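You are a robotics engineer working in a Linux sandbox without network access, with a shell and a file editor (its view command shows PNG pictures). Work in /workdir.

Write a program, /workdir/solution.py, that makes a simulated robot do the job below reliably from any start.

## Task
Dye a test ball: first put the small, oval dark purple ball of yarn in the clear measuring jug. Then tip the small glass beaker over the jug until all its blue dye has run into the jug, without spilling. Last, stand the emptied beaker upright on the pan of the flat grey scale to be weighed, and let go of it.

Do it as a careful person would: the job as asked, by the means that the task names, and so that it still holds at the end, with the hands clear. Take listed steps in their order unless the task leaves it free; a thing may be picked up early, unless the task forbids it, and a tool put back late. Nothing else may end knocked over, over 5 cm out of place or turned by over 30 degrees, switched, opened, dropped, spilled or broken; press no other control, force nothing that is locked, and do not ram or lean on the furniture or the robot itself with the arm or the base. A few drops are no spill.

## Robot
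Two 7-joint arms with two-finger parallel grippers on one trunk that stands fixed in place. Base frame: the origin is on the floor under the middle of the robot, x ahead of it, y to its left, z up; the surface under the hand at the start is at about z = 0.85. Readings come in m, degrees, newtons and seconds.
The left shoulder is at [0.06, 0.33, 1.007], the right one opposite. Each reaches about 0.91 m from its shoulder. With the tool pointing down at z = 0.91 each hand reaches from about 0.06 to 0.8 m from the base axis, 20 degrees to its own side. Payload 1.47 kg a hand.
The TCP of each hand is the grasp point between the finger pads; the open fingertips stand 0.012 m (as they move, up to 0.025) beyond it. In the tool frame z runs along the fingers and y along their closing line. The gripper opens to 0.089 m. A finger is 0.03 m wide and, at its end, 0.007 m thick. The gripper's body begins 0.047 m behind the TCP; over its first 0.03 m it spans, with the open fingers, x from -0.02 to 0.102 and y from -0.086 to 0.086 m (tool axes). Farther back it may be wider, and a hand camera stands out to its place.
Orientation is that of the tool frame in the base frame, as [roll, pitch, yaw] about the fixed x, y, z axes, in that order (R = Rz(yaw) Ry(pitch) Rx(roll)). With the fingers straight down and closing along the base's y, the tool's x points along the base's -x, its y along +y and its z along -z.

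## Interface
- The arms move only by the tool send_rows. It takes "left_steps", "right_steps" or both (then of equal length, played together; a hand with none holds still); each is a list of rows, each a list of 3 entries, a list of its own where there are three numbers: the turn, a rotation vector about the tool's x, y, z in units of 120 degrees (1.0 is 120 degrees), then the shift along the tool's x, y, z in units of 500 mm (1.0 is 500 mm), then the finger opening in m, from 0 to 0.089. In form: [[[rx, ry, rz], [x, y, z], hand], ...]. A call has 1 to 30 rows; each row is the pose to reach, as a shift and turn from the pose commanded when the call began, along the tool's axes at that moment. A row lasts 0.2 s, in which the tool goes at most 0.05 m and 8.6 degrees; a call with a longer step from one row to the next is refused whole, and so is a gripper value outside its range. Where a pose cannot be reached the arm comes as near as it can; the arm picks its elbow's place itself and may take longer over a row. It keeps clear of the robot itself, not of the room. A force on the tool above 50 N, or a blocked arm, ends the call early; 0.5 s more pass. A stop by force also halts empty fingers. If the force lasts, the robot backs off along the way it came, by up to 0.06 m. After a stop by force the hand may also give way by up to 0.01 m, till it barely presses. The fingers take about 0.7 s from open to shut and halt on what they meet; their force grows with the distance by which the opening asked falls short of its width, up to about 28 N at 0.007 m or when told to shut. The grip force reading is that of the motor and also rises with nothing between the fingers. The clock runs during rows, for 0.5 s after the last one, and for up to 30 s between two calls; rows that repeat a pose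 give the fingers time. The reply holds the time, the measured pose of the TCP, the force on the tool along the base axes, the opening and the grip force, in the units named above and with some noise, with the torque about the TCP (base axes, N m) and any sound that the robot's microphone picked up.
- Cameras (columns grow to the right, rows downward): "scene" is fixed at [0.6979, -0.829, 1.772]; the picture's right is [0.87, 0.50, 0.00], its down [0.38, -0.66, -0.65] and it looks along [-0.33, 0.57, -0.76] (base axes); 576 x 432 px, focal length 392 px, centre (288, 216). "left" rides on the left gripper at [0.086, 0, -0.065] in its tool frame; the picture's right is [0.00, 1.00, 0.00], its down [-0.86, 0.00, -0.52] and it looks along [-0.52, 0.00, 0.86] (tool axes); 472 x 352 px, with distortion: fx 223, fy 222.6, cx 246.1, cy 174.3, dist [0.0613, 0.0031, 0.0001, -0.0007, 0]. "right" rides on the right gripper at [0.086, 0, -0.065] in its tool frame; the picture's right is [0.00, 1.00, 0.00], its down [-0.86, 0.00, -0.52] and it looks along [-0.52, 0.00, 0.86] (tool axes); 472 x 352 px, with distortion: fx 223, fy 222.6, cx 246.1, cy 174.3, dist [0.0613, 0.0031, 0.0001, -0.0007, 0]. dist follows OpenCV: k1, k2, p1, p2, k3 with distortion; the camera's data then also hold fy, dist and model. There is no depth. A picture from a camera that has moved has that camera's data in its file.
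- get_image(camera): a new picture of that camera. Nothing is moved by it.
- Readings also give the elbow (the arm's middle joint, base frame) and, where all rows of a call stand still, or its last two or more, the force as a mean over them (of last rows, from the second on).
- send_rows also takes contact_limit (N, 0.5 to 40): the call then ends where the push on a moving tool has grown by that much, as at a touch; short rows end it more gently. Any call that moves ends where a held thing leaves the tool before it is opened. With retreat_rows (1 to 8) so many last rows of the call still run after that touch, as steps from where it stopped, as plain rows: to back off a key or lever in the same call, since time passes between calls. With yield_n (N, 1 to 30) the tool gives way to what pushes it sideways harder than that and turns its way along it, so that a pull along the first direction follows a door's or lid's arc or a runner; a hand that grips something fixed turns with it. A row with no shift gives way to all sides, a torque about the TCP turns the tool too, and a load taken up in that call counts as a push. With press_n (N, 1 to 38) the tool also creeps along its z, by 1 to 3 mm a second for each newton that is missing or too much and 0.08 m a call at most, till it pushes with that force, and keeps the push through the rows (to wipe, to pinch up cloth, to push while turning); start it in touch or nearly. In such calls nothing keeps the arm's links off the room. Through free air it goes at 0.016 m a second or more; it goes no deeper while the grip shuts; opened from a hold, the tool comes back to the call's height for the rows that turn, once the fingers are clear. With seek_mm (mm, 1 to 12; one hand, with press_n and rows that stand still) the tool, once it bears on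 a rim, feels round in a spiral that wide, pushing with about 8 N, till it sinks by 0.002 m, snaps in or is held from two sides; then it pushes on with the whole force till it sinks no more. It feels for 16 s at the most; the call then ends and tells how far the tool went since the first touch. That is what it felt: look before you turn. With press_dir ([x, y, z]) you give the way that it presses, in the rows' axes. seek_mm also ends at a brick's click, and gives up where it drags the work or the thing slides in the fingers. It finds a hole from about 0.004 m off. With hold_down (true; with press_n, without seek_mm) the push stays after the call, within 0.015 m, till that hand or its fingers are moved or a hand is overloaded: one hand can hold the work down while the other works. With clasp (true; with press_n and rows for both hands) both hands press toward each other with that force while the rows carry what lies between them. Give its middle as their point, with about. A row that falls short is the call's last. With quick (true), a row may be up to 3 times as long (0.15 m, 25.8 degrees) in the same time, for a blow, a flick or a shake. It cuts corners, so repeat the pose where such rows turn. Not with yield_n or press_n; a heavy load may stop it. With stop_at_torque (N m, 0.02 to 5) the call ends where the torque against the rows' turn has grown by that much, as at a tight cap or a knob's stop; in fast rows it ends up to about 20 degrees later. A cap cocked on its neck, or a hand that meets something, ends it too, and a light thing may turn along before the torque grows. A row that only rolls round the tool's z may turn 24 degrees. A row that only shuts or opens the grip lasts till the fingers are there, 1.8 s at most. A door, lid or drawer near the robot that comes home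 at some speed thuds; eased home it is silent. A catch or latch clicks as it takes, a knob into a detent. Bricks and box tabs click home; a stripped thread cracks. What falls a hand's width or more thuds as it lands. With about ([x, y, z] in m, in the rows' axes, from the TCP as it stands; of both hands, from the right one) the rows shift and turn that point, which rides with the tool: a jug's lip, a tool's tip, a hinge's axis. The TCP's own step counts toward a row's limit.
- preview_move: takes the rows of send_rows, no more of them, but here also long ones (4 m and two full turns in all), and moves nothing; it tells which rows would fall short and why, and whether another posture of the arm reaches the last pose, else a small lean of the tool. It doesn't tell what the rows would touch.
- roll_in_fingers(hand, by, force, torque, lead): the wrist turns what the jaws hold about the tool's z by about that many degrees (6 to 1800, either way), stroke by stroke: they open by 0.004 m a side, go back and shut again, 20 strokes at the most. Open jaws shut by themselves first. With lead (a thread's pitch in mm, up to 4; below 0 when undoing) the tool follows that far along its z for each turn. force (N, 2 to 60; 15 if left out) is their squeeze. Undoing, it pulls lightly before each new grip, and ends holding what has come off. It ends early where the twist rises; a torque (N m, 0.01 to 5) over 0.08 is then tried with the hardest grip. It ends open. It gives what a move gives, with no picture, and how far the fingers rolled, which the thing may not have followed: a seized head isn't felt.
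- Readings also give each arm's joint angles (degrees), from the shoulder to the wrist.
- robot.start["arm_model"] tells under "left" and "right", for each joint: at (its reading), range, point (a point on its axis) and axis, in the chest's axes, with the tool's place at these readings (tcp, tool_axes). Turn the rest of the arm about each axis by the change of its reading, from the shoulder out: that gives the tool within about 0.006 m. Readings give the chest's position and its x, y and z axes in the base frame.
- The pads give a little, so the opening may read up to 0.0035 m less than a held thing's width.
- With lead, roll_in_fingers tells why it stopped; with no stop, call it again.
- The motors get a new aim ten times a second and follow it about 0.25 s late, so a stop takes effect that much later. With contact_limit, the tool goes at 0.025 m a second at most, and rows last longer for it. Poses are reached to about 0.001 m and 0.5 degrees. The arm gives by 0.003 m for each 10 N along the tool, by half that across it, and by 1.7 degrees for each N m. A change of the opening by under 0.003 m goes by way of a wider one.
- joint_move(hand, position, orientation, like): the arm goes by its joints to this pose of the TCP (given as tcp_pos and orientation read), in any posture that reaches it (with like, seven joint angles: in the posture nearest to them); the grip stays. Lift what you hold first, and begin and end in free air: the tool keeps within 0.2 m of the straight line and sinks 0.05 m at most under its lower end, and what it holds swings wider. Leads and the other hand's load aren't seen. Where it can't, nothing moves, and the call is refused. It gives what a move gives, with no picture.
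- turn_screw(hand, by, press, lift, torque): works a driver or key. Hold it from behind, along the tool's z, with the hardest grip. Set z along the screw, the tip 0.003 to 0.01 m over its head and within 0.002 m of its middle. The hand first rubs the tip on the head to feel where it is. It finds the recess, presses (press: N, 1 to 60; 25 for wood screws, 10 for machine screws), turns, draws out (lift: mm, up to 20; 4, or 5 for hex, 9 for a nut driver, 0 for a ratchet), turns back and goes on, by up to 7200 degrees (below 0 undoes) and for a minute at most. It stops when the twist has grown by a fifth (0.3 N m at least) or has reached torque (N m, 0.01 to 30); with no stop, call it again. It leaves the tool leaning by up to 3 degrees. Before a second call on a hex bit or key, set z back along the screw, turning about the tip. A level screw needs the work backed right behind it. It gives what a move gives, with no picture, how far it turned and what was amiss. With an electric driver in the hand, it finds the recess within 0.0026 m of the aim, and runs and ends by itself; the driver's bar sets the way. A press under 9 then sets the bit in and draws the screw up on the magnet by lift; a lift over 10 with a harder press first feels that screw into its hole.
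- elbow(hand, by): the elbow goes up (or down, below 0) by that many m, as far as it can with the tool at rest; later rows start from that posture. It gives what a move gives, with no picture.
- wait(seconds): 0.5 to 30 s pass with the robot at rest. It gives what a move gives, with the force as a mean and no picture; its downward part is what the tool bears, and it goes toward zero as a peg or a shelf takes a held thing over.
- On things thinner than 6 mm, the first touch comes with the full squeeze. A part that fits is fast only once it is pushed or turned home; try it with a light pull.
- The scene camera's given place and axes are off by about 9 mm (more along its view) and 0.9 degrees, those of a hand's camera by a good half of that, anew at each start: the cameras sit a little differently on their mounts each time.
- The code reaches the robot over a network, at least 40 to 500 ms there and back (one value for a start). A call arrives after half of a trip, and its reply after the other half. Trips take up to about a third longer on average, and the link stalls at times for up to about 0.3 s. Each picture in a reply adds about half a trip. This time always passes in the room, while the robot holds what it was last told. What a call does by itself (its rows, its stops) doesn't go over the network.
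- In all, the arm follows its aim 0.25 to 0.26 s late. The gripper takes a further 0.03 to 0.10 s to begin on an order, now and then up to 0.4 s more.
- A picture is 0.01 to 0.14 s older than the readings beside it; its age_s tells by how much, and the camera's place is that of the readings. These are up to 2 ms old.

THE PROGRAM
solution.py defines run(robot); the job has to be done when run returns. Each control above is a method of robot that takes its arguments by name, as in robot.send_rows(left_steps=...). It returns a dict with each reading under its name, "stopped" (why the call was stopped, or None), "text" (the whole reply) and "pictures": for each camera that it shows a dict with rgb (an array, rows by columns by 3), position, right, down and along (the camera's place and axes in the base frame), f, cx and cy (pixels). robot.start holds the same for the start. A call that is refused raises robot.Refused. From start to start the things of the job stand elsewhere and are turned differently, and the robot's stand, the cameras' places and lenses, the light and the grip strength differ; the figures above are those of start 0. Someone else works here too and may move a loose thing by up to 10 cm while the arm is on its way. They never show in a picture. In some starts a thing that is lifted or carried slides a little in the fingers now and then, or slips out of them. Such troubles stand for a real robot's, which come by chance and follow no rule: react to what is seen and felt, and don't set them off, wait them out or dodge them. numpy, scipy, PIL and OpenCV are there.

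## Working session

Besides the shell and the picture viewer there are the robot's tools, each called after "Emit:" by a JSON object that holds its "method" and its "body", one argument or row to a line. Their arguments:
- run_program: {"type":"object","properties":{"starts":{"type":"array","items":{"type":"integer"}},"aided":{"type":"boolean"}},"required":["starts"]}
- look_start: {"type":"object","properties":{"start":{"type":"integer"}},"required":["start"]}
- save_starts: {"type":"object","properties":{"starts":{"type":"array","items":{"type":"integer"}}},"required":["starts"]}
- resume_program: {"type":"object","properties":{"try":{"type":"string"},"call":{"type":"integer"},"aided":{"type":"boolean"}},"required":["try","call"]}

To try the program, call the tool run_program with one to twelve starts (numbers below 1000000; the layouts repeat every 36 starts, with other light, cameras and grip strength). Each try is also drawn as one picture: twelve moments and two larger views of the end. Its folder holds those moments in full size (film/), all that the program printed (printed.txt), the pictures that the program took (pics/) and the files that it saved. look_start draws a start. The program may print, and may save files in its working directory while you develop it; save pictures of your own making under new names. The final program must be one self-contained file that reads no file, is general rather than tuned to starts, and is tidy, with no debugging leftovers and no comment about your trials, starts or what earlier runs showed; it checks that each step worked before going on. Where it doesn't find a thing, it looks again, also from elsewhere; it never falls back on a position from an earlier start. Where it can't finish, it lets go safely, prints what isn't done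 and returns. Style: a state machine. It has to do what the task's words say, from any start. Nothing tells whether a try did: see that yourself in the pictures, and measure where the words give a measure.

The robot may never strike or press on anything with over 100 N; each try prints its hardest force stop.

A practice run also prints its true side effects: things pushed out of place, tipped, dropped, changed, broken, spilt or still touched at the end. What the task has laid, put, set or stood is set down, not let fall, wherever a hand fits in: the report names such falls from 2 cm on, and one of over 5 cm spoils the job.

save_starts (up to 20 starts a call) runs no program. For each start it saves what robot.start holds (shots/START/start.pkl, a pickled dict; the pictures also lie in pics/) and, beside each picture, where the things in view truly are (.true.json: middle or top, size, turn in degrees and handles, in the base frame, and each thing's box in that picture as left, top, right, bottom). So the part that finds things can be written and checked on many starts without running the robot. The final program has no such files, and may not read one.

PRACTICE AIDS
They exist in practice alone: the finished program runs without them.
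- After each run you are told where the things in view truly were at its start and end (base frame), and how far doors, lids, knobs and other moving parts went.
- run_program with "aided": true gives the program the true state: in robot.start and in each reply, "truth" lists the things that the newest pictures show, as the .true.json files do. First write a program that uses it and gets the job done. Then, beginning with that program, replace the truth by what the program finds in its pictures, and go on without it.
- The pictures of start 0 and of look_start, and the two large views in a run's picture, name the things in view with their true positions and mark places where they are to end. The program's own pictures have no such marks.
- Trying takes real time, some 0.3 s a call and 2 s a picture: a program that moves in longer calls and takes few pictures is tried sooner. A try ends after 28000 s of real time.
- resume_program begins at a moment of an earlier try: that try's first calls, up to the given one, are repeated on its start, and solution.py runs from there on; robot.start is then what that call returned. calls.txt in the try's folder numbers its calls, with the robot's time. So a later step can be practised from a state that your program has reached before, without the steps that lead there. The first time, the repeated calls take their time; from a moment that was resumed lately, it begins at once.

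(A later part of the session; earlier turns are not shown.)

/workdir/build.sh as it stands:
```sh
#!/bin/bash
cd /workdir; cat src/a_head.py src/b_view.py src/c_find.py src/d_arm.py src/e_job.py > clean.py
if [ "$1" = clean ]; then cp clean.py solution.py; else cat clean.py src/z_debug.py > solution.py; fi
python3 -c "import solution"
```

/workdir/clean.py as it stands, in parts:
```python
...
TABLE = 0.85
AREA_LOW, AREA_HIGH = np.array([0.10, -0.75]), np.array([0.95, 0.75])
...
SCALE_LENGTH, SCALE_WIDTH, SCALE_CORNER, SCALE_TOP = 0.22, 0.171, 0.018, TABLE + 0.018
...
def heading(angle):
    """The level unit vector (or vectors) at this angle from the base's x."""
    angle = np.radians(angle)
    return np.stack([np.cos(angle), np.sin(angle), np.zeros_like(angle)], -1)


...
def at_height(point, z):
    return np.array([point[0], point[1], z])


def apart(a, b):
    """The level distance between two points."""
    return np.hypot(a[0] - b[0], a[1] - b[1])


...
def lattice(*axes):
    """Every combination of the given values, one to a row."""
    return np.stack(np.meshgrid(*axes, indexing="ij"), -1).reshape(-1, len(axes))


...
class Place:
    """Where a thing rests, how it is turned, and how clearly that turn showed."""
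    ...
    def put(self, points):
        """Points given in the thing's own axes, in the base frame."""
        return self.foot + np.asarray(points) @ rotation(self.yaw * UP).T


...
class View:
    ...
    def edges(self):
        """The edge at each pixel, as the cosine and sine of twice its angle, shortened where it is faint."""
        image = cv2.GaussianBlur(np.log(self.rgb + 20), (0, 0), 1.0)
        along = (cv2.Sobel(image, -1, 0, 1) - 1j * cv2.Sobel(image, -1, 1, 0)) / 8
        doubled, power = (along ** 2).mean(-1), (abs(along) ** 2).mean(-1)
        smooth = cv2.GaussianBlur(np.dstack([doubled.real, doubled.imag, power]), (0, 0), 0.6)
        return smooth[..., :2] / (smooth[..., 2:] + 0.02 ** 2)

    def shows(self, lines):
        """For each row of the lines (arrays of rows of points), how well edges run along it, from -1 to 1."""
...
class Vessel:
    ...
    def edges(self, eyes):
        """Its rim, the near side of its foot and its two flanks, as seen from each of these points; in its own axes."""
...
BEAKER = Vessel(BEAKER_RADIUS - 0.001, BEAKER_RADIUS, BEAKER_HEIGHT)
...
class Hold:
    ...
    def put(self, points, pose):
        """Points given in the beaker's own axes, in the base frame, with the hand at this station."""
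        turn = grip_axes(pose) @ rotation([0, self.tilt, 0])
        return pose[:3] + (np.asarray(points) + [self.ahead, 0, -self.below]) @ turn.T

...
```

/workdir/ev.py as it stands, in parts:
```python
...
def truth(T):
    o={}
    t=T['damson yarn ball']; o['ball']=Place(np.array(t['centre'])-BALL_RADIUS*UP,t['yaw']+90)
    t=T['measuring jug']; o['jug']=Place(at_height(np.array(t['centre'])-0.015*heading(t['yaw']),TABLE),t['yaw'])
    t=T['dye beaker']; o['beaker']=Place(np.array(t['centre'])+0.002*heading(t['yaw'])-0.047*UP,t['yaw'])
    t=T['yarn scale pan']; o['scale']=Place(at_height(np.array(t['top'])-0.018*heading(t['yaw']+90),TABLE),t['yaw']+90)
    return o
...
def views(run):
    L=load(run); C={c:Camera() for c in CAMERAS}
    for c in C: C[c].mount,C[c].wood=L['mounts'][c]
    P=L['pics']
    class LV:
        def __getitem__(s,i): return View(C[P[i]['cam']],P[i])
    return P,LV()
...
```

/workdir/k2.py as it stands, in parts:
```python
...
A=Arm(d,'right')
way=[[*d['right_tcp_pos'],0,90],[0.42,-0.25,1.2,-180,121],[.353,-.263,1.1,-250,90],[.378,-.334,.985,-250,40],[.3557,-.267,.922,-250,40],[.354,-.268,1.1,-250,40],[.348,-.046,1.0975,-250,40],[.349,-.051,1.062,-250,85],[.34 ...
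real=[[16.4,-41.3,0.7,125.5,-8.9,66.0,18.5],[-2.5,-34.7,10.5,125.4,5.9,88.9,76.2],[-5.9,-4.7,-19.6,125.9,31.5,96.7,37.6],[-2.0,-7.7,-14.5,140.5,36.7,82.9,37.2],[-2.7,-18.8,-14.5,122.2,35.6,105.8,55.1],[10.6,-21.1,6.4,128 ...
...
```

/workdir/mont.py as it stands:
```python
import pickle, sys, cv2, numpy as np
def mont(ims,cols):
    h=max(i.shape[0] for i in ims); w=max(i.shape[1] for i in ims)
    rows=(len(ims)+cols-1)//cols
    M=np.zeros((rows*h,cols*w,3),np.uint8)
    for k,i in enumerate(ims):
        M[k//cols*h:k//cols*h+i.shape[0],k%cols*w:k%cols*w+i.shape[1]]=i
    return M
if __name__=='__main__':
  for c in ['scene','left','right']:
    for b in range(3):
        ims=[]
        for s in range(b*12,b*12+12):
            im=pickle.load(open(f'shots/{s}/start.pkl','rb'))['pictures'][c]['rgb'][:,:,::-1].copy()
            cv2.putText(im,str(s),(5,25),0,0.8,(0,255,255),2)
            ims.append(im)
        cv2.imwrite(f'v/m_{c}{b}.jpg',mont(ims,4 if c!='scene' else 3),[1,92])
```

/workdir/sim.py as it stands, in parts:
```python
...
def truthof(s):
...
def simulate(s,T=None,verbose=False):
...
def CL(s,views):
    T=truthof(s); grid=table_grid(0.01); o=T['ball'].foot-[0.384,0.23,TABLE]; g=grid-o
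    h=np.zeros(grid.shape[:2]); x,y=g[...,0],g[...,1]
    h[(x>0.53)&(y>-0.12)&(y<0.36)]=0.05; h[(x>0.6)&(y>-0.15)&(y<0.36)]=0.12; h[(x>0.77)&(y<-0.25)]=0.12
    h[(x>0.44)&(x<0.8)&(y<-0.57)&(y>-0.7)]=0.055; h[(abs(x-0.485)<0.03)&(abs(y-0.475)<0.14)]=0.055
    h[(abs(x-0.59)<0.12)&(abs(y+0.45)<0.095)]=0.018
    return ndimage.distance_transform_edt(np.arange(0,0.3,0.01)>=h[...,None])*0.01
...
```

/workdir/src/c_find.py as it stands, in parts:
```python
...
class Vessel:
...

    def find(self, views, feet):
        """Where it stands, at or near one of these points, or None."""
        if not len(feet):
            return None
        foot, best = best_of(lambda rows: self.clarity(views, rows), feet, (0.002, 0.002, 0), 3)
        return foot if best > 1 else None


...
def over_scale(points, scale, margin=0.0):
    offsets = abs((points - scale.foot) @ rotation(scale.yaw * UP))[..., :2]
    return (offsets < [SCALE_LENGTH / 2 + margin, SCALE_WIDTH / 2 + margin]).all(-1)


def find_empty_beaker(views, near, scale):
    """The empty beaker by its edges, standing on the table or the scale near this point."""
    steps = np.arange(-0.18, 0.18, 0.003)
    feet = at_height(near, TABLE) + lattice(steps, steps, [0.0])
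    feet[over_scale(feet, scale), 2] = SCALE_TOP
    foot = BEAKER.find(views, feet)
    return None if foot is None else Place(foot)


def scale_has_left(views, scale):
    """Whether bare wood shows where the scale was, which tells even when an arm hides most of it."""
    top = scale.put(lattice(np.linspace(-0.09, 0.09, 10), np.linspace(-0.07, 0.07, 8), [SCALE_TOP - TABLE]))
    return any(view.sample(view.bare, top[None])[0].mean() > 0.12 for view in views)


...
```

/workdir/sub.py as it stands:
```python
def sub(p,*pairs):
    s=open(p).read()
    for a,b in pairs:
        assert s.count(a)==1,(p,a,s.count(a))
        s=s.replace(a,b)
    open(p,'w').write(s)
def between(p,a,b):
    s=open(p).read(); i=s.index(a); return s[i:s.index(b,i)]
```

```bash
cd /workdir; cat src/z_debug.py src/z_inject.py; cat sm.py lg.py sub.py; ls runs | tail -30
```

```text
# ======== debug harness
import pickle as _pk, time as _tm, traceback as _tb
_TRUE_JUG=False
_LOG=[]; _TXT=[]; _S={'state':'start','truth':{},'job':None,'t':0}
def _say(*a): _TXT.append('%6.1f %-13s '%(_S['t'],_S['state'])+' '.join(str(x) for x in a))
class _Proxy:
    def __init__(s,r):
        s.r=r; s.start=r.start; s.Refused=r.Refused; s.last=r.start; s.up(r.start)
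        for c in CAMERAS: s.pic(c,r.start)
    def up(s,r):
        _S['t']=r.get('t',_S['t'])
        for t in r.get('truth',[]): _S['truth'][t['name']]=t
    def pic(s,c,r):
        d=dict(r['pictures'][c]); d.update(cam=c,tag=_S['state'],t=_S['t'],state={k:v for k,v in s.last.items() if k not in('pictures','text','truth')},truth=dict(_S['truth']),fresh=[t['name'] for t in r.get('truth',[])])
        d['png']=cv2.imencode('.png',d.pop('rgb'))[1]
        _LOG.append(d)
    def get_image(s,camera):
        r=s.r.get_image(camera=camera); s.up(r); s.pic(camera,r)
        for t in r.get('truth',[]):
            if t['name'] in ('dye beaker','measuring jug','damson yarn ball','yarn scale'):
                c=np.array(t['centre']); held=t['name']=='dye beaker' and 0.06<s.last['right_grip_width']<0.08
                if held and camera=='right':
                    at=_S['job'].right.measured(); _say('TRUE hold',np.round((c+0.002*heading(t['yaw'])-0.0475*UP-at[:3])@rotation(at[3]*UP),4).tolist(),t['tilt'])
                o=_S.setdefault('was',{}).get(t['name'])
                if not held and (o is None or np.linalg.norm(o-c)>0.004):
                    _S['was'][t['name']]=c
                    if o is not None: _say('TRUE moved',t['name'],t['centre'],t['yaw'],t['tilt'])
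        return r
    def send_rows(s,**k):
        r=s.r.send_rows(**k); s.up(r); s.last=r
        for h in HANDS:
            if h+'_steps' in k: _say(h,len(k[h+'_steps']),r[h+'_tcp_pos'],np.round(r[h+'_joint angles']).astype(int).tolist(),'F',r[h+'_force'],'w',r[h+'_grip_width'],r[h+'_finger_force'])
        for l in r['text'].split('\n'):
            if not l.startswith(('left_','right_','chest','t:')) and 'joints allow' not in l: _say('!!',l[:140])
        return r
    def wait(s,**k):
        r=s.r.wait(**k); s.up(r); s.last=r; _say('wait',r['left_mean force'],r['right_mean force']); return r
    def preview_move(s,**k):
        r=s.r.preview_move(**k)
        if 'every row' not in r['text']: _say('!! preview',r['text'])
        return r
def _wrap(name,f):
    def g(*a,**k):
        t=_tm.process_time(); p=f(*a,**k)
        _say('find',name,'pic',len(_LOG)-1,None if p is None else (np.round(p.foot,4).tolist(),round(float(p.yaw)),round(float(p.yaw_clarity),2)) if isinstance(p,Place) else np.round([p.ahead,p.below,p.tilt],4).tolist(),'%.1fs'%(_tm.process_time()-t)); return p
    return g
def _true_jug(views,*a):
    t=_S['truth']['measuring jug']; return Place(at_height(np.array(t['centre'])-0.015*heading(t['yaw']),TABLE),t['yaw'])
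if _TRUE_JUG: FINDERS['jug']=_true_jug
for _n in FINDERS: FINDERS[_n]=_wrap(_n,FINDERS[_n])
find_hold=_wrap('hold',find_hold); find_empty_beaker=_wrap('empty',find_empty_beaker)
_sj=share_in_jug
def share_in_jug(*a):
    r=_sj(*a); _say('share %.2f'%r); return r
def _ws(n,f):
    def g(s):
        _S['state']=n; _S.setdefault('seq',[]).append(n); return f(s)
    return g
for _st in State:
    if _st is not State.END: setattr(Job,_st.value,_ws(_st.value,getattr(Job,_st.value)))
_ch=Job.choose
def _choose(s,hand,options,path_of,purpose):
    t=_tm.process_time(); o=_ch(s,hand,options,path_of,purpose)
    _say('choose',purpose,np.round(np.array(o,float),2).tolist(),'strain %.2f'%s.strain(hand,path_of(*o)),'%.1fs'%(_tm.process_time()-t)); return o
Job.choose=_choose
def run(robot):
    job=Job(_Proxy(robot))
    _S['job']=job
    try: job.run()
    except Exception: _say(_tb.format_exc()); print(_tb.format_exc()[-600:])
    _pk.dump(dict(pics=_LOG,mounts={n:(c.mount,c.wood) for n,c in job.cameras.items()},seq=_S.get('seq')),open('log.pkl','wb'))
    open('log.txt','w').write('\n'.join(_TXT)+'\n')

_DONE=set()
def _once(k):
    if k in _DONE or k not in _INJ: return False
    _DONE.add(k); _say('!! inject',k); return True
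_rise=Hand.rise
def _r(h,*a,**k):
    j=_S['job']
    if _S['state']=='grasp_ball' and h.opening==SHUT:
        if _once('drop_ball'):
            h.move(shifted_by(h.at,0.05*UP)); h.grip(0.06); h.grip(SHUT); raise Trouble('inj')
        if _once('ball_by_jug'):
            _rise(h); jug=j.things['jug']; d=max((heading(jug.yaw+a) for a in(90,-90,150,-150)),key=lambda d:d[1])
            h.follow(h.route(station(at_height(jug.foot+0.095*d,JUG_TOP+0.0),h.at[3]))); h.grip(0.05); h.grip(SHUT); raise Trouble('inj')
    return _rise(h,*a,**k)
Hand.rise=_r
_grip=Hand.grip
def _g(h,o):
    if h.name=='right' and o==SHUT and _once('high_grip'): h.move(shifted_by(h.at,0.036*UP),pace=SLOW)
    return _grip(h,o)
Hand.grip=_g
_search=Job.search
def _s(j,name):
    p=_search(j,name)
    if name=='jug' and _S['state'] in('carry_ball','carry_dye') and _once('jug_'+_S['state']): p=j.things[name]=Place(p.foot+[0.04,-0.06,0],p.yaw)
    return p
Job.search=_s
_bo=Job.bring_over
def _b(j,spot):
    if _S['state']=='carry_beaker' and _once('scale'):
        p=j.things['scale']; j.things['scale']=Place(p.foot+[-0.04,0.07,0],p.yaw); spot=j.pan()
    return _bo(j,spot)
Job.bring_over=_b
_sb=Job.stand_beaker
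def _t(j,spot):
    if _S['state']=='set_down':
        if _once('off_pan'): spot=spot+[0,0.045,0]; j.right.move(shifted_by(j.right.at,[0,0.045,0]))
        elif _once('on_table'): spot=at_height(spot+[-0.05,0.14,0],TABLE); j.right.move(shifted_by(j.right.at,[-0.05,0.14,0]))
    return _sb(j,spot)
Job.stand_beaker=_t
# compact summary of logs
import sys,glob,re,os,pickle
for r in sorted((r for a in sys.argv[1:] for r in glob.glob('runs/'+a)),key=lambda r:(r[:8],int(r.split('start')[1]))):
    L=open(r+'/log.txt').read().split('\n'); o=[]
    seq=pickle.load(open(r+'/log.pkl','rb'))['seq']
    if len(seq)!=14: o.append('SEQ '+' '.join(seq))
    o.append('share '+' '.join(l.split()[-1] for l in L if ' share ' in l))
    o.append('hold '+' '.join(('%d/%d/%d'%tuple(round(x*k) for x,k in zip(eval(re.search(r'\[.*\]',l)[0]),(1000,1000,1))) if 'None' not in l else 'None') for l in L if 'find hold' in l))
    o+=[l[7:60].split(' pic')[0].replace('  ','')+' None' for l in L if 'None' in l and 'find scale' not in l and 'find hold' not in l and not('_ball' in l and 'find beaker' in l)]
    o+=[l[21:90] for l in L if 'choose' in l and float(l.split('strain ')[1].split()[0])>0.5]
    o+=[l[:120] for l in L if '!!' in l and not('lower_ball' in l and 'thud' in l) and not('set_down' in l and 'as much as' in l)]
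    print(r[5:],'|',' | '.join(o))
import pickle,cv2,numpy as np,sys
from mont import mont
def load(run):
    L=pickle.load(open(f'runs/{run}/log.pkl','rb'))
    for d in L['pics']: d['rgb']=cv2.imdecode(d['png'],1)
    return L
if __name__=='__main__':
    L=load(sys.argv[1]); idx=[int(a) for a in sys.argv[2].split(',')]; ims=[]
    sc=float(sys.argv[3]) if len(sys.argv)>3 else 1
    for i in idx:
        d=L['pics'][i]; im=cv2.resize(d['rgb'][:,:,::-1],None,fx=sc,fy=sc,interpolation=cv2.INTER_CUBIC).copy(); cv2.putText(im,f"{i} {d['cam']} {d['tag']}",(5,15),0,0.5,(0,255,255),1); ims.append(im)
    cv2.imwrite('v/o.png',mont(ims,min(len(ims),3 if sc<=1 else 2)))
def sub(p,*pairs):
    s=open(p).read()
    for a,b in pairs:
        assert s.count(a)==1,(p,a,s.count(a))
        s=s.replace(a,b)
    open(p,'w').write(s)
def between(p,a,b):
    s=open(p).read(); i=s.index(a); return s[i:s.index(b,i)]
012_start44
013_start35
014_start10
014_start11
014_start14
014_start15
014_start16
014_start19
014_start20
014_start22
014_start24
014_start25
014_start26
014_start28
015_start10
015_start14
015_start15
015_start28
015_start29
015_start30
015_start31
015_start32
015_start33
015_start37
015_start38
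015_start39
016_start12
016_start21
016_start27
016_start5
```

```bash
cd /workdir; cat sim.py; cat sim2.py; cat t17.py
```

```text
# offline stand-in robot: planning feasibility only
import sys,pickle,json,time,types
import numpy as np
import clean as S
from clean import *
def truthof(s):
    T={}
    for c in ('scene','left','right'):
        for t in json.load(open(f'shots/{s}/pics/000_{c}.true.json'))['things']: T[t['name']]=t
    o={}
    t=T['damson yarn ball']; o['ball']=Place(at_height(t['centre'],TABLE),t['yaw']+90)
    t=T['measuring jug']; o['jug']=Place(at_height(np.array(t['centre'])-0.015*heading(t['yaw']),TABLE),t['yaw'])
    t=T['dye beaker']; o['beaker']=Place(at_height(np.array(t['centre'])+0.002*heading(t['yaw']),TABLE),t['yaw'])
    t=T['yarn scale pan']; o['scale']=Place(at_height(np.array(t['top'])-0.018*heading(t['yaw']+90),TABLE),t['yaw']+90)
    return o

class Refused(Exception): pass
class Fake:
    Refused=Refused
    def __init__(f,s,T):
        f.start=pickle.load(open(f'shots/{s}/start.pkl','rb')); f.r={k:v for k,v in f.start.items() if k!='pictures'}; f.T=T
        f.h={n:Hand(f,n,f.r) for n in HANDS}; f.t=0; f.op={n:0.089 for n in HANDS}
        f.cmd={n:(f.h[n].at[:3].copy(),tool_axes(f.h[n].at)) for n in HANDS}
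    def preview_move(f,**k): return {'text':'ok'}
    def wait(f,seconds): f.t+=seconds; f.r['right_mean force']=f.r['left_mean force']=[0,0,0]; return dict(f.r)
    def send_rows(f,**k):
        for n in HANDS:
            if n+'_steps' not in k: continue
            h=f.h[n]; p0,R0=f.cmd[n]; q=np.array(f.r[n+'_joint angles'])
            for rv,sh,op in k[n+'_steps']:
                p=p0+R0@(np.array(sh)*.5); R=R0@rotation(np.array(rv)*120)
                assert np.linalg.norm(p-f.cmd[n][0])<0.05 and np.linalg.norm(rotation_vector(R@f.cmd[n][1].T))<8.6,'step'
                f.cmd[n]=(p,R); f.t+=0.2
                for _ in range(4):
                    tcp,tool,points,axes=h.forward(q)
                    e=np.r_[p-tcp,.3*np.radians(rotation_vector(R@tool.T))]; J=np.vstack([np.cross(axes,tcp-points).T,.3*axes.T])
                    q=q+np.degrees(J.T@np.linalg.solve(J@J.T+1e-5*np.eye(6),e))
            f.t+=0.7
            f.r[n+'_joint angles']=q; f.r[n+'_tcp_pos']=p
            f.r[n+'_orientation']=np.degrees([np.arctan2(R[2,1],R[2,2]),-np.arcsin(R[2,0]),np.arctan2(R[1,0],R[0,0])])
            f.r[n+'_grip_width']=op if op>0.001 else (0.025 if n=='left' else 0.07)
        f.r['stopped']=None; return dict(f.r)
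S.share_in_jug=lambda *a:1
def simulate(s,T=None,verbose=False):
    T=T or truthof(s); f=Fake(s,T); out=[]
    class J(Job):
        def look(j): pass
        def sight(j,name,within=0):
            if not(name=='beaker' and j.emptied): j.things[name]=T[name]
            return True
        def measure_hold(j): pass
        def recalibrate(j,*a): pass
        def check_dye(j): j.emptied=j.dye_in_jug=True; return State.CARRY_BEAKER
        def survey(j):
            views=[View(j.cameras[n],f.start['pictures'][n]) for n in CAMERAS]
            for hand in sorted(j.hands,key=lambda hand:-abs(hand.at[1])): hand.follow(hand.route(LOOKOUTS[hand.name][0]))
            j.things=dict(T); j.clutter=CL(s,views)
            return State.REACH_BALL
        def choose(j,hand,options,path_of,purpose):
            t=time.time(); o=Job.choose(j,hand,options,path_of,purpose)
            st=j.strain(hand,path_of(*o))
            if st>0.5 or verbose and 'watch' not in purpose: out.append('%s %s s%.1f %.1fs'%(purpose[3:],np.round(np.array(o,float)).astype(int).tolist(),st,time.time()-t))
            return o
    import io,contextlib
    b=io.StringIO()
    with contextlib.redirect_stdout(b): J(f).run()
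    txt=b.getvalue().strip().split('\n')
    return txt[-1].startswith('Done'),'%3d t=%3.0f %s | %s'%(s,f.t,'; '.join(sorted(set(txt[:-1]))),'; '.join(out[:14]))
def CL(s,views):
    T=truthof(s); grid=table_grid(0.01); o=T['ball'].foot-[0.384,0.23,TABLE]; g=grid-o
    h=np.zeros(grid.shape[:2]); x,y=g[...,0],g[...,1]
    h[(x>0.53)&(y>-0.12)&(y<0.36)]=0.05; h[(x>0.6)&(y>-0.15)&(y<0.36)]=0.12; h[(x>0.77)&(y<-0.25)]=0.12
    h[(x>0.44)&(x<0.8)&(y<-0.57)&(y>-0.7)]=0.055; h[(abs(x-0.485)<0.03)&(abs(y-0.475)<0.14)]=0.055
    h[(abs(x-0.59)<0.12)&(abs(y+0.45)<0.095)]=0.018
    return ndimage.distance_transform_edt(np.arange(0,0.3,0.01)>=h[...,None])*0.01
if __name__=='__main__':
    S.MOST_VISITS=2
    from multiprocessing import Pool
    ss=[int(a) for a in sys.argv[1:]] or range(36)
    with Pool(2) as p:
        for ok,t in p.imap(simulate,ss): print('ok  ' if ok else 'FAIL',t)
from sim import *
import copy
RAD=dict(ball=0.035,jug=0.07,beaker=0.04,scale=0.13)
def trial(k):
    rng=np.random.default_rng(k); s=k%36; T=truthof(s); cl=CL(s,None); off=T['ball'].foot[0]-0.384
    name=sys.argv[1].split(',')[k//36%len(sys.argv[1].split(','))]
    for _ in range(200):
        p=T[name].foot+rng.uniform(0.06,0.1)*heading(rng.uniform(0,360))
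        if any(apart(p,T[o].foot)<RAD[o]+RAD[name]+0.02 for o in T if o!=name): continue
        if p[0]<0.17+off+RAD[name]*0.8: continue
        c=ndimage.map_coordinates(cl,((p-at_height(AREA_LOW,TABLE))/0.01+[0,0,2.5 if name=='scale' else 0])[:,None],order=1)[0]
        if name!='scale' and c<RAD[name]+0.015: continue
        if name=='scale' and (p[1]<T[name].foot[1]-0.02 or p[0]>T[name].foot[0]+0.06): continue
        break
    T[name]=Place(p,T[name].yaw+rng.uniform(-15,15))
    ok,t=simulate(s,T)
    return ok,'%d %s %s jug %s beaker %s %s'%(k,name,p[:2].round(2),T['jug'].foot[:2].round(2),T['beaker'].foot[:2].round(2),t.split('|')[0][:150])
if __name__=='__main__':
    S.MOST_VISITS=3
    from multiprocessing import Pool
    n=0
    with Pool(2) as p:
        for ok,t in p.imap(trial,range(int(sys.argv[2]))):
            if not ok: print(t,flush=True); n+=1
    print(n,'failed')
from ev import *
import os
ims=[]
for run in sorted(os.path.basename(r) for a in sys.argv[1:] for r in glob.glob('runs/'+a)):
    P,V=views(run)
    i=[i for i,d in enumerate(P) if d['tag']=='check_beaker' and d['cam']=='right'][-1]
    sc=truth(P[i]['truth'])['scale']
    g=sc.put(lattice(np.linspace(0.13,-0.12,250),np.linspace(0.1,-0.1,200),[0.018])).reshape(250,200,3)
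    im=np.ascontiguousarray(V[i].sample(V[i].rgb,g)[0][:,:,::-1].astype(np.uint8)); cv2.putText(im,run,(3,12),0,0.4,(0,255,255)); ims.append(im)
cv2.imwrite('v/o.png',mont(ims,min(7,len(ims))))
```

```bash
cd /workdir; cat ev.py; grep -n "empty\|choose\|!!\|TRUE" runs/016_start5/log.txt | tail -70 | cut -c1-170
```

```text
exec(''.join(open(f'src/{n}.py').read() for n in('a_head','b_view','c_find')))
import pickle,time,json,glob
from mont import mont
np.set_printoptions(precision=2,suppress=True,linewidth=200)
def truth(T):
    o={}
    t=T['damson yarn ball']; o['ball']=Place(np.array(t['centre'])-BALL_RADIUS*UP,t['yaw']+90)
    t=T['measuring jug']; o['jug']=Place(at_height(np.array(t['centre'])-0.015*heading(t['yaw']),TABLE),t['yaw'])
    t=T['dye beaker']; o['beaker']=Place(np.array(t['centre'])+0.002*heading(t['yaw'])-0.047*UP,t['yaw'])
    t=T['yarn scale pan']; o['scale']=Place(at_height(np.array(t['top'])-0.018*heading(t['yaw']+90),TABLE),t['yaw']+90)
    return o
F=dict(ball=find_ball,beaker=find_beaker,scale=find_scale,jug=find_jug)
def err(k,p,t):
    if p is None: return None
    per={'ball':180,'beaker':1e-9}.get(k,360)
    return np.r_[(p.foot-t.foot)[:2]*1000,(p.yaw-t.yaw+per/2)%per-per/2]
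from lg import load
import sys
def views(run):
    L=load(run); C={c:Camera() for c in CAMERAS}
    for c in C: C[c].mount,C[c].wood=L['mounts'][c]
    P=L['pics']
    class LV:
        def __getitem__(s,i): return View(C[P[i]['cam']],P[i])
    return P,LV()
def draw(im,v,pts,col,sc=1):
    for p in v.project(np.asarray(pts)).reshape(-1,2):
        if np.abs(p).max()<3000: cv2.circle(im,tuple(np.round(((p+.5)*sc-.5)*4).astype(int)),3,col,-1,cv2.LINE_AA,2)
308: 373.7 reach_beaker  find empty pic 164 ([0.656, -0.2601, 0.85], 0, 0.0) 0.4s
311: 378.4 grasp_beaker  find empty pic 167 ([0.656, -0.2596, 0.85], 0, 0.0) 0.4s
314: 383.2 grasp_beaker  find empty pic 170 ([0.6575, -0.2586, 0.85], 0, 0.0) 0.4s
316: 383.2 grasp_beaker  find empty pic 170 ([0.6575, -0.2586, 0.85], 0, 0.0) 0.4s
318: 390.2 grasp_beaker  find empty pic 173 ([0.6575, -0.2581, 0.85], 0, 0.0) 0.4s
321: 394.5 grasp_beaker  find empty pic 176 None 0.4s
325: 399.1 reach_beaker  choose to watch the jug [90.0, 0.34] strain 0.00 0.0s
326: 399.1 reach_beaker  find empty pic 179 None 0.5s
328: 404.7 reach_beaker  find empty pic 182 None 0.4s
330: 411.2 reach_beaker  find empty pic 185 None 0.4s
332: 414.4 reach_beaker  find empty pic 188 None 0.4s
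334: 417.4 reach_beaker  find empty pic 191 None 0.4s
336: 420.6 reach_beaker  find empty pic 194 None 0.4s
338: 423.6 reach_beaker  find empty pic 197 ([0.6545, -0.2601, 0.85], 0, 0.0) 0.4s
339: 423.6 reach_beaker  choose to watch the jug [90.0, 0.34] strain 0.00 0.0s
341: 428.9 reach_beaker  choose to the beaker [31.7, 65.0] strain 0.51 0.3s
344: 436.0 reach_beaker  find empty pic 200 ([0.656, -0.2596, 0.85], 0, 0.0) 0.4s
347: 440.6 grasp_beaker  find empty pic 203 ([0.6555, -0.2591, 0.85], 0, 0.0) 0.4s
350: 445.4 grasp_beaker  find empty pic 206 ([0.6575, -0.2586, 0.85], 0, 0.0) 0.4s
352: 445.4 grasp_beaker  find empty pic 206 ([0.658, -0.2586, 0.85], 0, 0.0) 0.4s
354: 452.5 grasp_beaker  find empty pic 209 ([0.657, -0.2581, 0.85], 0, 0.0) 0.4s
357: 456.7 grasp_beaker  find empty pic 212 None 0.4s
361: 461.2 reach_beaker  choose to watch the jug [90.0, 0.34] strain 0.00 0.0s
362: 461.2 reach_beaker  find empty pic 215 None 0.4s
364: 466.9 reach_beaker  find empty pic 218 None 0.4s
366: 473.3 reach_beaker  find empty pic 221 None 0.4s
368: 476.4 reach_beaker  find empty pic 224 None 0.4s
370: 479.4 reach_beaker  find empty pic 227 None 0.4s
372: 482.7 reach_beaker  find empty pic 230 None 0.5s
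374: 485.8 reach_beaker  find empty pic 233 ([0.6545, -0.2601, 0.85], 0, 0.0) 0.4s
375: 485.8 reach_beaker  choose to watch the jug [90.0, 0.34] strain 0.00 0.0s
377: 491.1 reach_beaker  choose to the beaker [31.7, 65.0] strain 0.51 0.4s
380: 498.2 reach_beaker  find empty pic 236 ([0.656, -0.2596, 0.85], 0, 0.0) 0.4s
383: 503.0 grasp_beaker  find empty pic 239 ([0.656, -0.2591, 0.85], 0, 0.0) 0.5s
386: 507.9 grasp_beaker  find empty pic 242 ([0.6565, -0.2591, 0.85], 0, 0.0) 0.5s
388: 507.9 grasp_beaker  find empty pic 242 ([0.657, -0.2586, 0.85], 0, 0.0) 0.4s
390: 515.2 grasp_beaker  find empty pic 245 ([0.6575, -0.2571, 0.85], 0, 0.0) 0.5s
393: 519.7 grasp_beaker  find empty pic 248 None 0.5s
397: 524.4 reach_beaker  choose to watch the jug [90.0, 0.34] strain 0.00 0.0s
398: 524.4 reach_beaker  find empty pic 251 None 0.5s
400: 530.2 reach_beaker  find empty pic 254 None 0.5s
402: 536.8 reach_beaker  find empty pic 257 None 0.4s
404: 540.0 reach_beaker  find empty pic 260 None 0.5s
406: 543.1 reach_beaker  find empty pic 263 None 0.4s
408: 546.4 reach_beaker  find empty pic 266 None 0.5s
410: 549.4 reach_beaker  find empty pic 269 ([0.654, -0.2596, 0.85], 0, 0.0) 0.5s
411: 549.4 reach_beaker  choose to watch the jug [90.0, 0.34] strain 0.00 0.0s
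413: 554.8 reach_beaker  choose to the beaker [31.75, 65.0] strain 0.43 0.3s
416: 562.1 reach_beaker  find empty pic 272 ([0.656, -0.2591, 0.85], 0, 0.0) 0.4s
419: 566.8 grasp_beaker  find empty pic 275 ([0.6555, -0.2591, 0.85], 0, 0.0) 0.4s
422: 571.6 grasp_beaker  find empty pic 278 ([0.6575, -0.2591, 0.85], 0, 0.0) 0.4s
424: 571.6 grasp_beaker  find empty pic 278 ([0.657, -0.2591, 0.85], 0, 0.0) 0.4s
426: 578.7 grasp_beaker  find empty pic 281 ([0.657, -0.2586, 0.85], 0, 0.0) 0.4s
429: 582.9 grasp_beaker  find empty pic 284 None 0.4s
433: 587.4 reach_beaker  choose to watch the jug [90.0, 0.34] strain 0.00 0.0s
434: 587.4 reach_beaker  find empty pic 287 None 0.4s
436: 593.1 reach_beaker  find empty pic 290 None 0.4s
438: 599.5 reach_beaker  find empty pic 293 None 0.4s
440: 602.6 reach_beaker  find empty pic 296 None 0.4s
442: 605.6 reach_beaker  find empty pic 299 None 0.4s
444: 609.0 reach_beaker  find empty pic 302 None 0.4s
446: 612.0 reach_beaker  find empty pic 305 ([0.6545, -0.2596, 0.85], 0, 0.0) 0.4s
447: 612.0 reach_beaker  choose to watch the jug [90.0, 0.34] strain 0.00 0.0s
449: 617.3 reach_beaker  choose to the beaker [301.75, 65.0] strain 0.00 0.3s
451: 621.7 reach_beaker  find empty pic 308 ([0.655, -0.2621, 0.85], 0, 0.0) 0.4s
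454: 626.5 grasp_beaker  find empty pic 311 ([0.654, -0.2601, 0.85], 0, 0.0) 0.4s
457: 631.3 grasp_beaker  find empty pic 314 ([0.6565, -0.2621, 0.85], 0, 0.0) 0.4s
459: 631.3 grasp_beaker  find empty pic 314 ([0.6565, -0.2636, 0.85], 0, 0.0) 0.4s
461: 638.5 grasp_beaker  find empty pic 317 ([0.656, -0.2626, 0.85], 0, 0.0) 0.4s
464: 642.8 grasp_beaker  find empty pic 320 None 0.4s
```

```bash
cd /workdir; cat > t26.py <<'E'
from ev import *
for run in sys.argv[1:]:
    P,V=views(run)
    for i in range(len(P)):
        d=P[i]
        if d['cam']!='scene' or i<60: continue
        T=truth(d['truth']); b=T['beaker'].foot
        if d['tag'] not in('grasp_beaker','reach_beaker','check_beaker'): continue
        if i>215: break
        b=at_height(b,TABLE if b[2]<0.86 else SCALE_TOP)
        out=[]
        for j in (i-2,i-1,i):
            v=V[j]
            f=lambda feet: v.shows([feet[:,None]+e for e in BEAKER.edges(v.place-feet)])
            st=np.arange(-0.006,0.0061,0.002)
            near=f(b+lattice(st,st,[0.])).max()
            st=np.arange(-0.18,0.18,0.003); fe=b+lattice(st,st,[0.]); fe=fe[np.linalg.norm(fe-b,axis=1)>0.02]
            far=max(f(p).max() for p in np.array_split(fe,8))
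            out.append('%s %.2f/%.2f'%(P[j]['cam'][0],near,far))
        print(run,i,d['tag'],b.round(3),' '.join(out),np.round(d['state']['right_tcp_pos'],2))
E
OMP_NUM_THREADS=1 python3 t26.py 016_start5; python3 lg.py 016_start5 172,175,178
```

```text
016_start5 65 reach_beaker [ 0.42 -0.35  0.85] l 0.47/0.46 r 0.00/0.14 s 0.47/0.46 [ 0.45 -0.15  1.25]
016_start5 68 reach_beaker [ 0.42 -0.35  0.85] l 0.45/0.41 r 0.75/0.25 s 0.47/0.46 [ 0.41 -0.43  1.1 ]
016_start5 71 grasp_beaker [ 0.42 -0.35  0.85] l 0.45/0.41 r 0.71/0.26 s 0.49/0.45 [ 0.41 -0.43  1.04]
016_start5 74 grasp_beaker [ 0.42 -0.35  0.85] l 0.45/0.40 r 0.65/0.37 s 0.52/0.45 [ 0.41 -0.43  0.98]
016_start5 77 grasp_beaker [ 0.42 -0.35  0.85] l 0.44/0.40 r 0.56/0.28 s 0.52/0.46 [ 0.41 -0.39  0.95]
016_start5 80 grasp_beaker [ 0.42 -0.35  0.85] l 0.32/0.32 r 0.52/0.25 s 0.56/0.45 [ 0.42 -0.36  0.92]
016_start5 83 grasp_beaker [ 0.42 -0.35  0.87] l 0.06/0.31 r 0.00/0.33 s 0.04/0.47 [ 0.42 -0.36  1.1 ]
016_start5 86 reach_beaker [ 0.42 -0.37  0.85] l 0.49/0.41 r 0.50/0.23 s 0.50/0.42 [ 0.41 -0.43  1.11]
016_start5 89 reach_beaker [ 0.42 -0.37  0.85] l 0.49/0.40 r 0.65/0.23 s 0.49/0.42 [ 0.4  -0.45  1.11]
016_start5 92 grasp_beaker [ 0.42 -0.37  0.85] l 0.49/0.41 r 0.70/0.23 s 0.51/0.42 [ 0.41 -0.44  1.04]
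016_start5 95 grasp_beaker [ 0.42 -0.37  0.85] l 0.48/0.41 r 0.66/0.34 s 0.51/0.41 [ 0.4  -0.44  0.98]
016_start5 98 grasp_beaker [ 0.42 -0.37  0.85] l 0.48/0.40 r 0.57/0.29 s 0.49/0.42 [ 0.41 -0.41  0.95]
016_start5 101 grasp_beaker [ 0.42 -0.37  0.85] l 0.33/0.31 r 0.53/0.26 s 0.53/0.41 [ 0.42 -0.37  0.92]
016_start5 104 grasp_beaker [ 0.42 -0.37  0.87] l 0.14/0.31 r 0.01/0.20 s 0.12/0.41 [ 0.42 -0.37  1.11]
016_start5 128 check_beaker [ 0.71 -0.36  0.87] l 0.17/0.36 r 0.61/0.43 s 0.74/0.47 [ 0.65 -0.4   1.11]
016_start5 131 reach_beaker [ 0.71 -0.36  0.87] l 0.16/0.35 r 0.62/0.43 s 0.73/0.47 [ 0.65 -0.4   1.11]
016_start5 134 reach_beaker [ 0.71 -0.36  0.87] l 0.16/0.36 r 0.59/0.30 s 0.74/0.47 [ 0.67 -0.43  1.1 ]
016_start5 137 grasp_beaker [ 0.71 -0.36  0.87] l 0.16/0.35 r 0.63/0.32 s 0.73/0.47 [ 0.67 -0.43  1.05]
016_start5 140 grasp_beaker [ 0.71 -0.36  0.87] l 0.15/0.35 r 0.44/0.49 s 0.73/0.47 [ 0.68 -0.43  1.  ]
016_start5 143 grasp_beaker [ 0.71 -0.36  0.87] l 0.17/0.32 r 0.52/0.32 s 0.71/0.47 [ 0.69 -0.39  0.97]
016_start5 146 grasp_beaker [ 0.71 -0.36  0.87] l 0.13/0.32 r 0.29/0.22 s 0.67/0.49 [ 0.7  -0.36  0.94]
016_start5 149 grasp_beaker [ 0.71 -0.36  0.87] l 0.11/0.42 r 0.04/0.25 s 0.06/0.44 [ 0.7  -0.36  1.1 ]
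016_start5 158 check_beaker [ 0.66 -0.26  0.85] l 0.30/0.38 r 0.54/0.39 s 0.44/0.31 [ 0.65 -0.4   1.11]
016_start5 161 reach_beaker [ 0.66 -0.26  0.85] l 0.31/0.38 r 0.55/0.38 s 0.45/0.31 [ 0.65 -0.4   1.11]
016_start5 164 reach_beaker [ 0.66 -0.26  0.85] l 0.30/0.39 r 0.55/0.29 s 0.44/0.31 [ 0.59 -0.3   1.1 ]
016_start5 167 grasp_beaker [ 0.66 -0.26  0.85] l 0.32/0.38 r 0.62/0.22 s 0.44/0.31 [ 0.59 -0.3   1.04]
016_start5 170 grasp_beaker [ 0.66 -0.26  0.85] l 0.30/0.35 r 0.63/0.48 s 0.44/0.32 [ 0.59 -0.3   0.98]
016_start5 173 grasp_beaker [ 0.66 -0.26  0.85] l 0.31/0.36 r 0.64/0.40 s 0.45/0.34 [ 0.62 -0.28  0.95]
016_start5 176 grasp_beaker [ 0.66 -0.26  0.85] l 0.25/0.31 r 0.39/0.24 s 0.46/0.31 [ 0.65 -0.26  0.92]
016_start5 179 reach_beaker [ 0.66 -0.26  0.85] l 0.30/0.38 r 0.07/0.20 s 0.44/0.31 [ 0.65 -0.26  1.11]
016_start5 182 reach_beaker [ 0.66 -0.26  0.85] l 0.08/0.31 r 0.07/0.19 s 0.44/0.31 [ 0.65 -0.26  1.11]
016_start5 185 reach_beaker [ 0.66 -0.26  0.85] l 0.08/0.31 r 0.42/0.30 s 0.45/0.31 [ 0.37 -0.2   1.26]
016_start5 188 reach_beaker [ 0.66 -0.26  0.85] l 0.00/0.07 r 0.42/0.30 s 0.44/0.31 [ 0.37 -0.2   1.26]
016_start5 191 reach_beaker [ 0.66 -0.26  0.85] l 0.00/0.07 r 0.42/0.50 s 0.44/0.31 [ 0.55 -0.4   1.22]
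016_start5 194 reach_beaker [ 0.66 -0.26  0.85] l 0.00/0.27 r 0.44/0.49 s 0.45/0.31 [ 0.55 -0.4   1.22]
016_start5 197 reach_beaker [ 0.66 -0.26  0.85] l 0.00/0.28 r 0.56/0.44 s 0.44/0.31 [ 0.46 -0.16  1.2 ]
016_start5 200 reach_beaker [ 0.66 -0.26  0.85] l 0.29/0.40 r 0.57/0.30 s 0.44/0.31 [ 0.59 -0.3   1.1 ]
016_start5 203 grasp_beaker [ 0.66 -0.26  0.85] l 0.30/0.41 r 0.63/0.23 s 0.45/0.31 [ 0.59 -0.3   1.04]
016_start5 206 grasp_beaker [ 0.66 -0.26  0.85] l 0.28/0.38 r 0.59/0.45 s 0.45/0.32 [ 0.59 -0.3   0.98]
016_start5 209 grasp_beaker [ 0.66 -0.26  0.85] l 0.29/0.33 r 0.64/0.40 s 0.45/0.35 [ 0.62 -0.28  0.95]
016_start5 212 grasp_beaker [ 0.66 -0.26  0.85] l 0.22/0.32 r 0.41/0.23 s 0.46/0.31 [ 0.65 -0.26  0.92]
016_start5 215 reach_beaker [ 0.66 -0.26  0.85] l 0.30/0.40 r 0.07/0.19 s 0.44/0.31 [ 0.65 -0.26  1.11]
```

View /workdir/v/o.png

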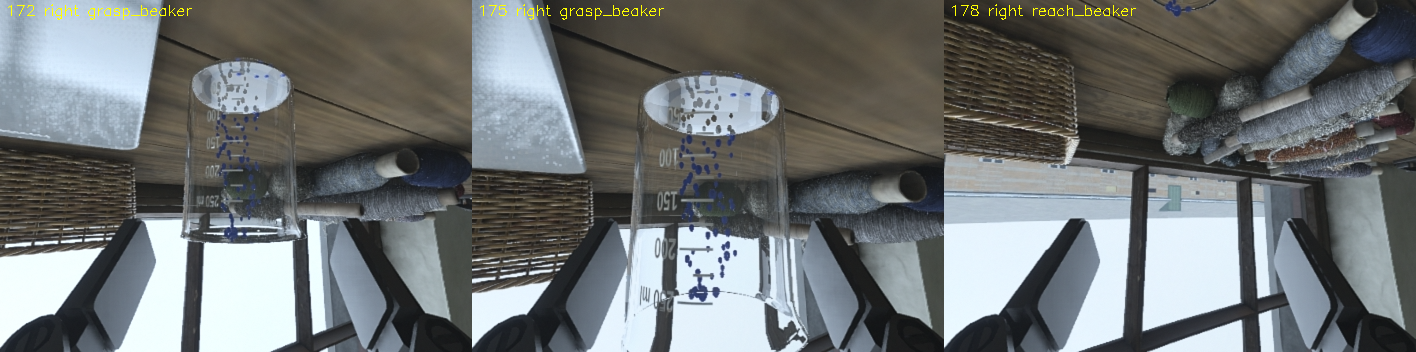

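```bash
cd /workdir; python3 - <<'E'
from sub import *
sub('src/c_find.py',
('''    def find(self, views, feet):
        """Where it stands, at or near one of these points, or None."""''','''    def find(self, views, feet, least=1.0):
        """Where it stands, at or near one of these points, or None if it shows less clearly than that."""'''),
("return foot if best > 1 else None","return foot if best > least else None"),
(between('src/c_find.py','def find_empty_beaker','def scale_has_left'),
'''def find_empty_beaker(views, near, scale):
    """The empty beaker by its edges, on the table or the scale near this point; right at it, fainter ones will do."""
    for reach, least in ((0.18, 1.0), (0.006, 0.6)):
        steps = np.arange(-reach, reach + 0.001, 0.003)
        feet = at_height(near, TABLE) + lattice(steps, steps, [0.0])
        feet[over_scale(feet, scale), 2] = SCALE_TOP
        foot = BEAKER.find(views, feet, least)
        if foot is not None:
            return Place(foot)
    return None


'''))
E
./build.sh; for s in 12 21 27; do echo == $s; grep "find ball\|find jug\|choose to the ball\|!!\|TRUE" runs/016_start$s/log.txt | cut -c1-130 | awk '/ball_by_jug/{f=1} f' | head -16; done
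```

```text
== 12
  74.1 grasp_ball    !! inject ball_by_jug
  87.5 recover       TRUE moved damson yarn ball [0.307, 0.077, 0.87] -92.0 90
  87.5 recover       find ball pic 29 None 0.0s
  92.8 check_ball    find jug pic 32 ([0.377, 0.0295, 0.85], 56, 0.53) 1.0s
  92.8 reach_ball    find jug pic 32 ([0.377, 0.0295, 0.85], 56, 0.53) 1.0s
  92.8 reach_ball    find ball pic 32 None 0.0s
  98.4 reach_ball    find ball pic 35 ([0.3057, 0.0776, 0.85], -178, 0.0) 0.0s
  98.4 reach_ball    !! preview left hand would fall short: row 18 (row 18: the arm would meet the robot's body; short by 0.025 m 
  98.4 reach_ball    choose to the ball [-28.44, 55.0] strain 2.48 1.7s
 110.6 reach_ball    find ball pic 38 None 0.0s
 110.6 reach_ball    find jug pic 38 ([0.377, 0.0275, 0.85], 56, 0.33) 0.9s
 110.6 reach_ball    find jug pic 38 ([0.377, 0.0275, 0.85], 56, 0.33) 0.8s
 110.6 reach_ball    find ball pic 38 None 0.0s
 122.4 reach_ball    find ball pic 41 ([0.3061, 0.0782, 0.85], -178, 0.0) 0.0s
 122.4 reach_ball    !! preview left hand would fall short: row 18 (row 18: the arm would meet the robot's body; short by 0.025 m 
 122.4 reach_ball    choose to the ball [-27.83, 55.0] strain 2.54 1.7s
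== 21
  65.7 grasp_ball    !! inject ball_by_jug
  72.8 grasp_ball    !! heard: thud
  77.6 recover       TRUE moved damson yarn ball [0.324, 0.123, 0.87] -90.0 90
  77.6 recover       TRUE moved measuring jug [0.366, 0.057, 0.922] 15.0 0
  77.6 recover       find ball pic 29 ([0.3248, 0.1232, 0.85], -179, 0.0) 0.0s
  77.6 reach_ball    find jug pic 29 ([0.3525, 0.0515, 0.85], 16, 0.79) 1.2s
  77.6 reach_ball    find ball pic 29 ([0.3248, 0.1232, 0.85], -179, 0.0) 0.0s
  81.9 recover       find ball pic 32 ([0.3249, 0.1231, 0.85], -180, 0.0) 0.0s
  81.9 reach_ball    find jug pic 32 ([0.352, 0.052, 0.85], 16, 0.78) 1.2s
  81.9 reach_ball    find ball pic 32 ([0.3249, 0.1231, 0.85], -180, 0.0) 0.0s
  87.8 recover       find ball pic 35 ([0.3246, 0.1232, 0.85], -179, 0.0) 0.0s
  87.8 reach_ball    find jug pic 35 ([0.352, 0.052, 0.85], 16, 0.58) 1.1s
  87.8 reach_ball    find ball pic 35 ([0.3246, 0.1232, 0.85], -179, 0.0) 0.0s
  93.5 recover       find ball pic 38 ([0.325, 0.1232, 0.85], -180, 0.0) 0.0s
  93.5 reach_ball    find jug pic 38 ([0.3515, 0.052, 0.85], 16, 0.68) 1.2s
  93.5 reach_ball    find ball pic 38 ([0.325, 0.1232, 0.85], -180, 0.0) 0.0s
== 27
  67.5 grasp_ball    !! inject ball_by_jug
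  75.0 grasp_ball    !! heard: thud
  80.0 recover       TRUE moved damson yarn ball [0.583, 0.073, 0.869] 72.0 90
  80.0 recover       find ball pic 29 ([0.5823, 0.0728, 0.85], 161, 0.0) 0.1s
  80.0 reach_ball    find jug pic 29 ([0.4765, 0.0265, 0.85], 94, 0.65) 1.3s
  80.0 reach_ball    find ball pic 29 ([0.5823, 0.0728, 0.85], 161, 0.0) 0.1s
  84.1 recover       find ball pic 32 ([0.5826, 0.0727, 0.85], 161, 0.0) 0.1s
  84.1 reach_ball    find jug pic 32 ([0.4765, 0.0265, 0.85], 94, 0.66) 1.2s
  84.1 reach_ball    find ball pic 32 ([0.5826, 0.0727, 0.85], 161, 0.0) 0.1s
  89.9 recover       find ball pic 35 ([0.5822, 0.0729, 0.85], 161, 0.0) 0.1s
  89.9 reach_ball    find jug pic 35 ([0.4765, 0.0265, 0.85], 94, 0.58) 1.2s
  89.9 reach_ball    find ball pic 35 ([0.5822, 0.0729, 0.85], 161, 0.0) 0.1s
  95.6 recover       find ball pic 38 ([0.5822, 0.0729, 0.85], 161, 0.0) 0.1s
  95.6 reach_ball    find jug pic 38 ([0.4765, 0.0265, 0.85], 94, 0.69) 1.3s
  95.6 reach_ball    find ball pic 38 ([0.5822, 0.0729, 0.85], 161, 0.0) 0.1s
 101.3 recover       find ball pic 41 ([0.5822, 0.0731, 0.85], 162, 0.0) 0.1s
```

```bash
cd /workdir; cat > sim3.py <<'E'
from sim import *
RAD=dict(ball=0.035,jug=0.07,beaker=0.04,scale=0.13)
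lo,hi=float(sys.argv[1]),float(sys.argv[2])
def trial(k):
    rng=np.random.default_rng(k); s=k%36; T=truthof(s); cl=CL(s,None); off=T['ball'].foot[0]-0.384
    name,other=[('ball','jug'),('jug','ball')][k//36%2]
    for _ in range(400):
        p=T[name].foot+rng.uniform(0.03,0.1)*heading(rng.uniform(0,360))
        if not lo<apart(p,T[other].foot)<hi: continue
        if apart(p,T['beaker'].foot)<0.13: continue
        if p[0]<0.17+off+RAD[name]*0.8: continue
        c=ndimage.map_coordinates(cl,((p-at_height(AREA_LOW,TABLE))/0.01)[:,None],order=1)[0]
        if c<RAD[name]+0.015: continue
        U=dict(T); U[name]=Place(p,T[name].yaw+rng.uniform(-15,15))
        if apart(U['jug'].put([0.085,0,0]),U['ball'].foot)<0.06: continue
        break
    else: return None,''
    T=U
    ok,t=simulate(s,T)
    return ok,'%d %s d=%.3f ball %s %d jug %s %d %s'%(k,name,apart(T['ball'].foot,T['jug'].foot),T['ball'].foot[:2].round(2),T['ball'].yaw,T['jug'].foot[:2].round(2),T['jug'].yaw,t.split('|')[0][:100])
if __name__=='__main__':
    S.MOST_VISITS=2
    from multiprocessing import Pool
    n=m=0
    with Pool(2) as p:
        for ok,t in p.imap(trial,range(int(sys.argv[3]))):
            if ok is None: continue
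            m+=1
            if not ok: print(t,flush=True); n+=1
    print(n,'failed of',m)
E
time OMP_NUM_THREADS=1 python3 sim3.py 0.09 0.125 216
```

```text
0 failed of 63
real	1m11.385s
user	2m19.064s
sys	0m1.035s
```

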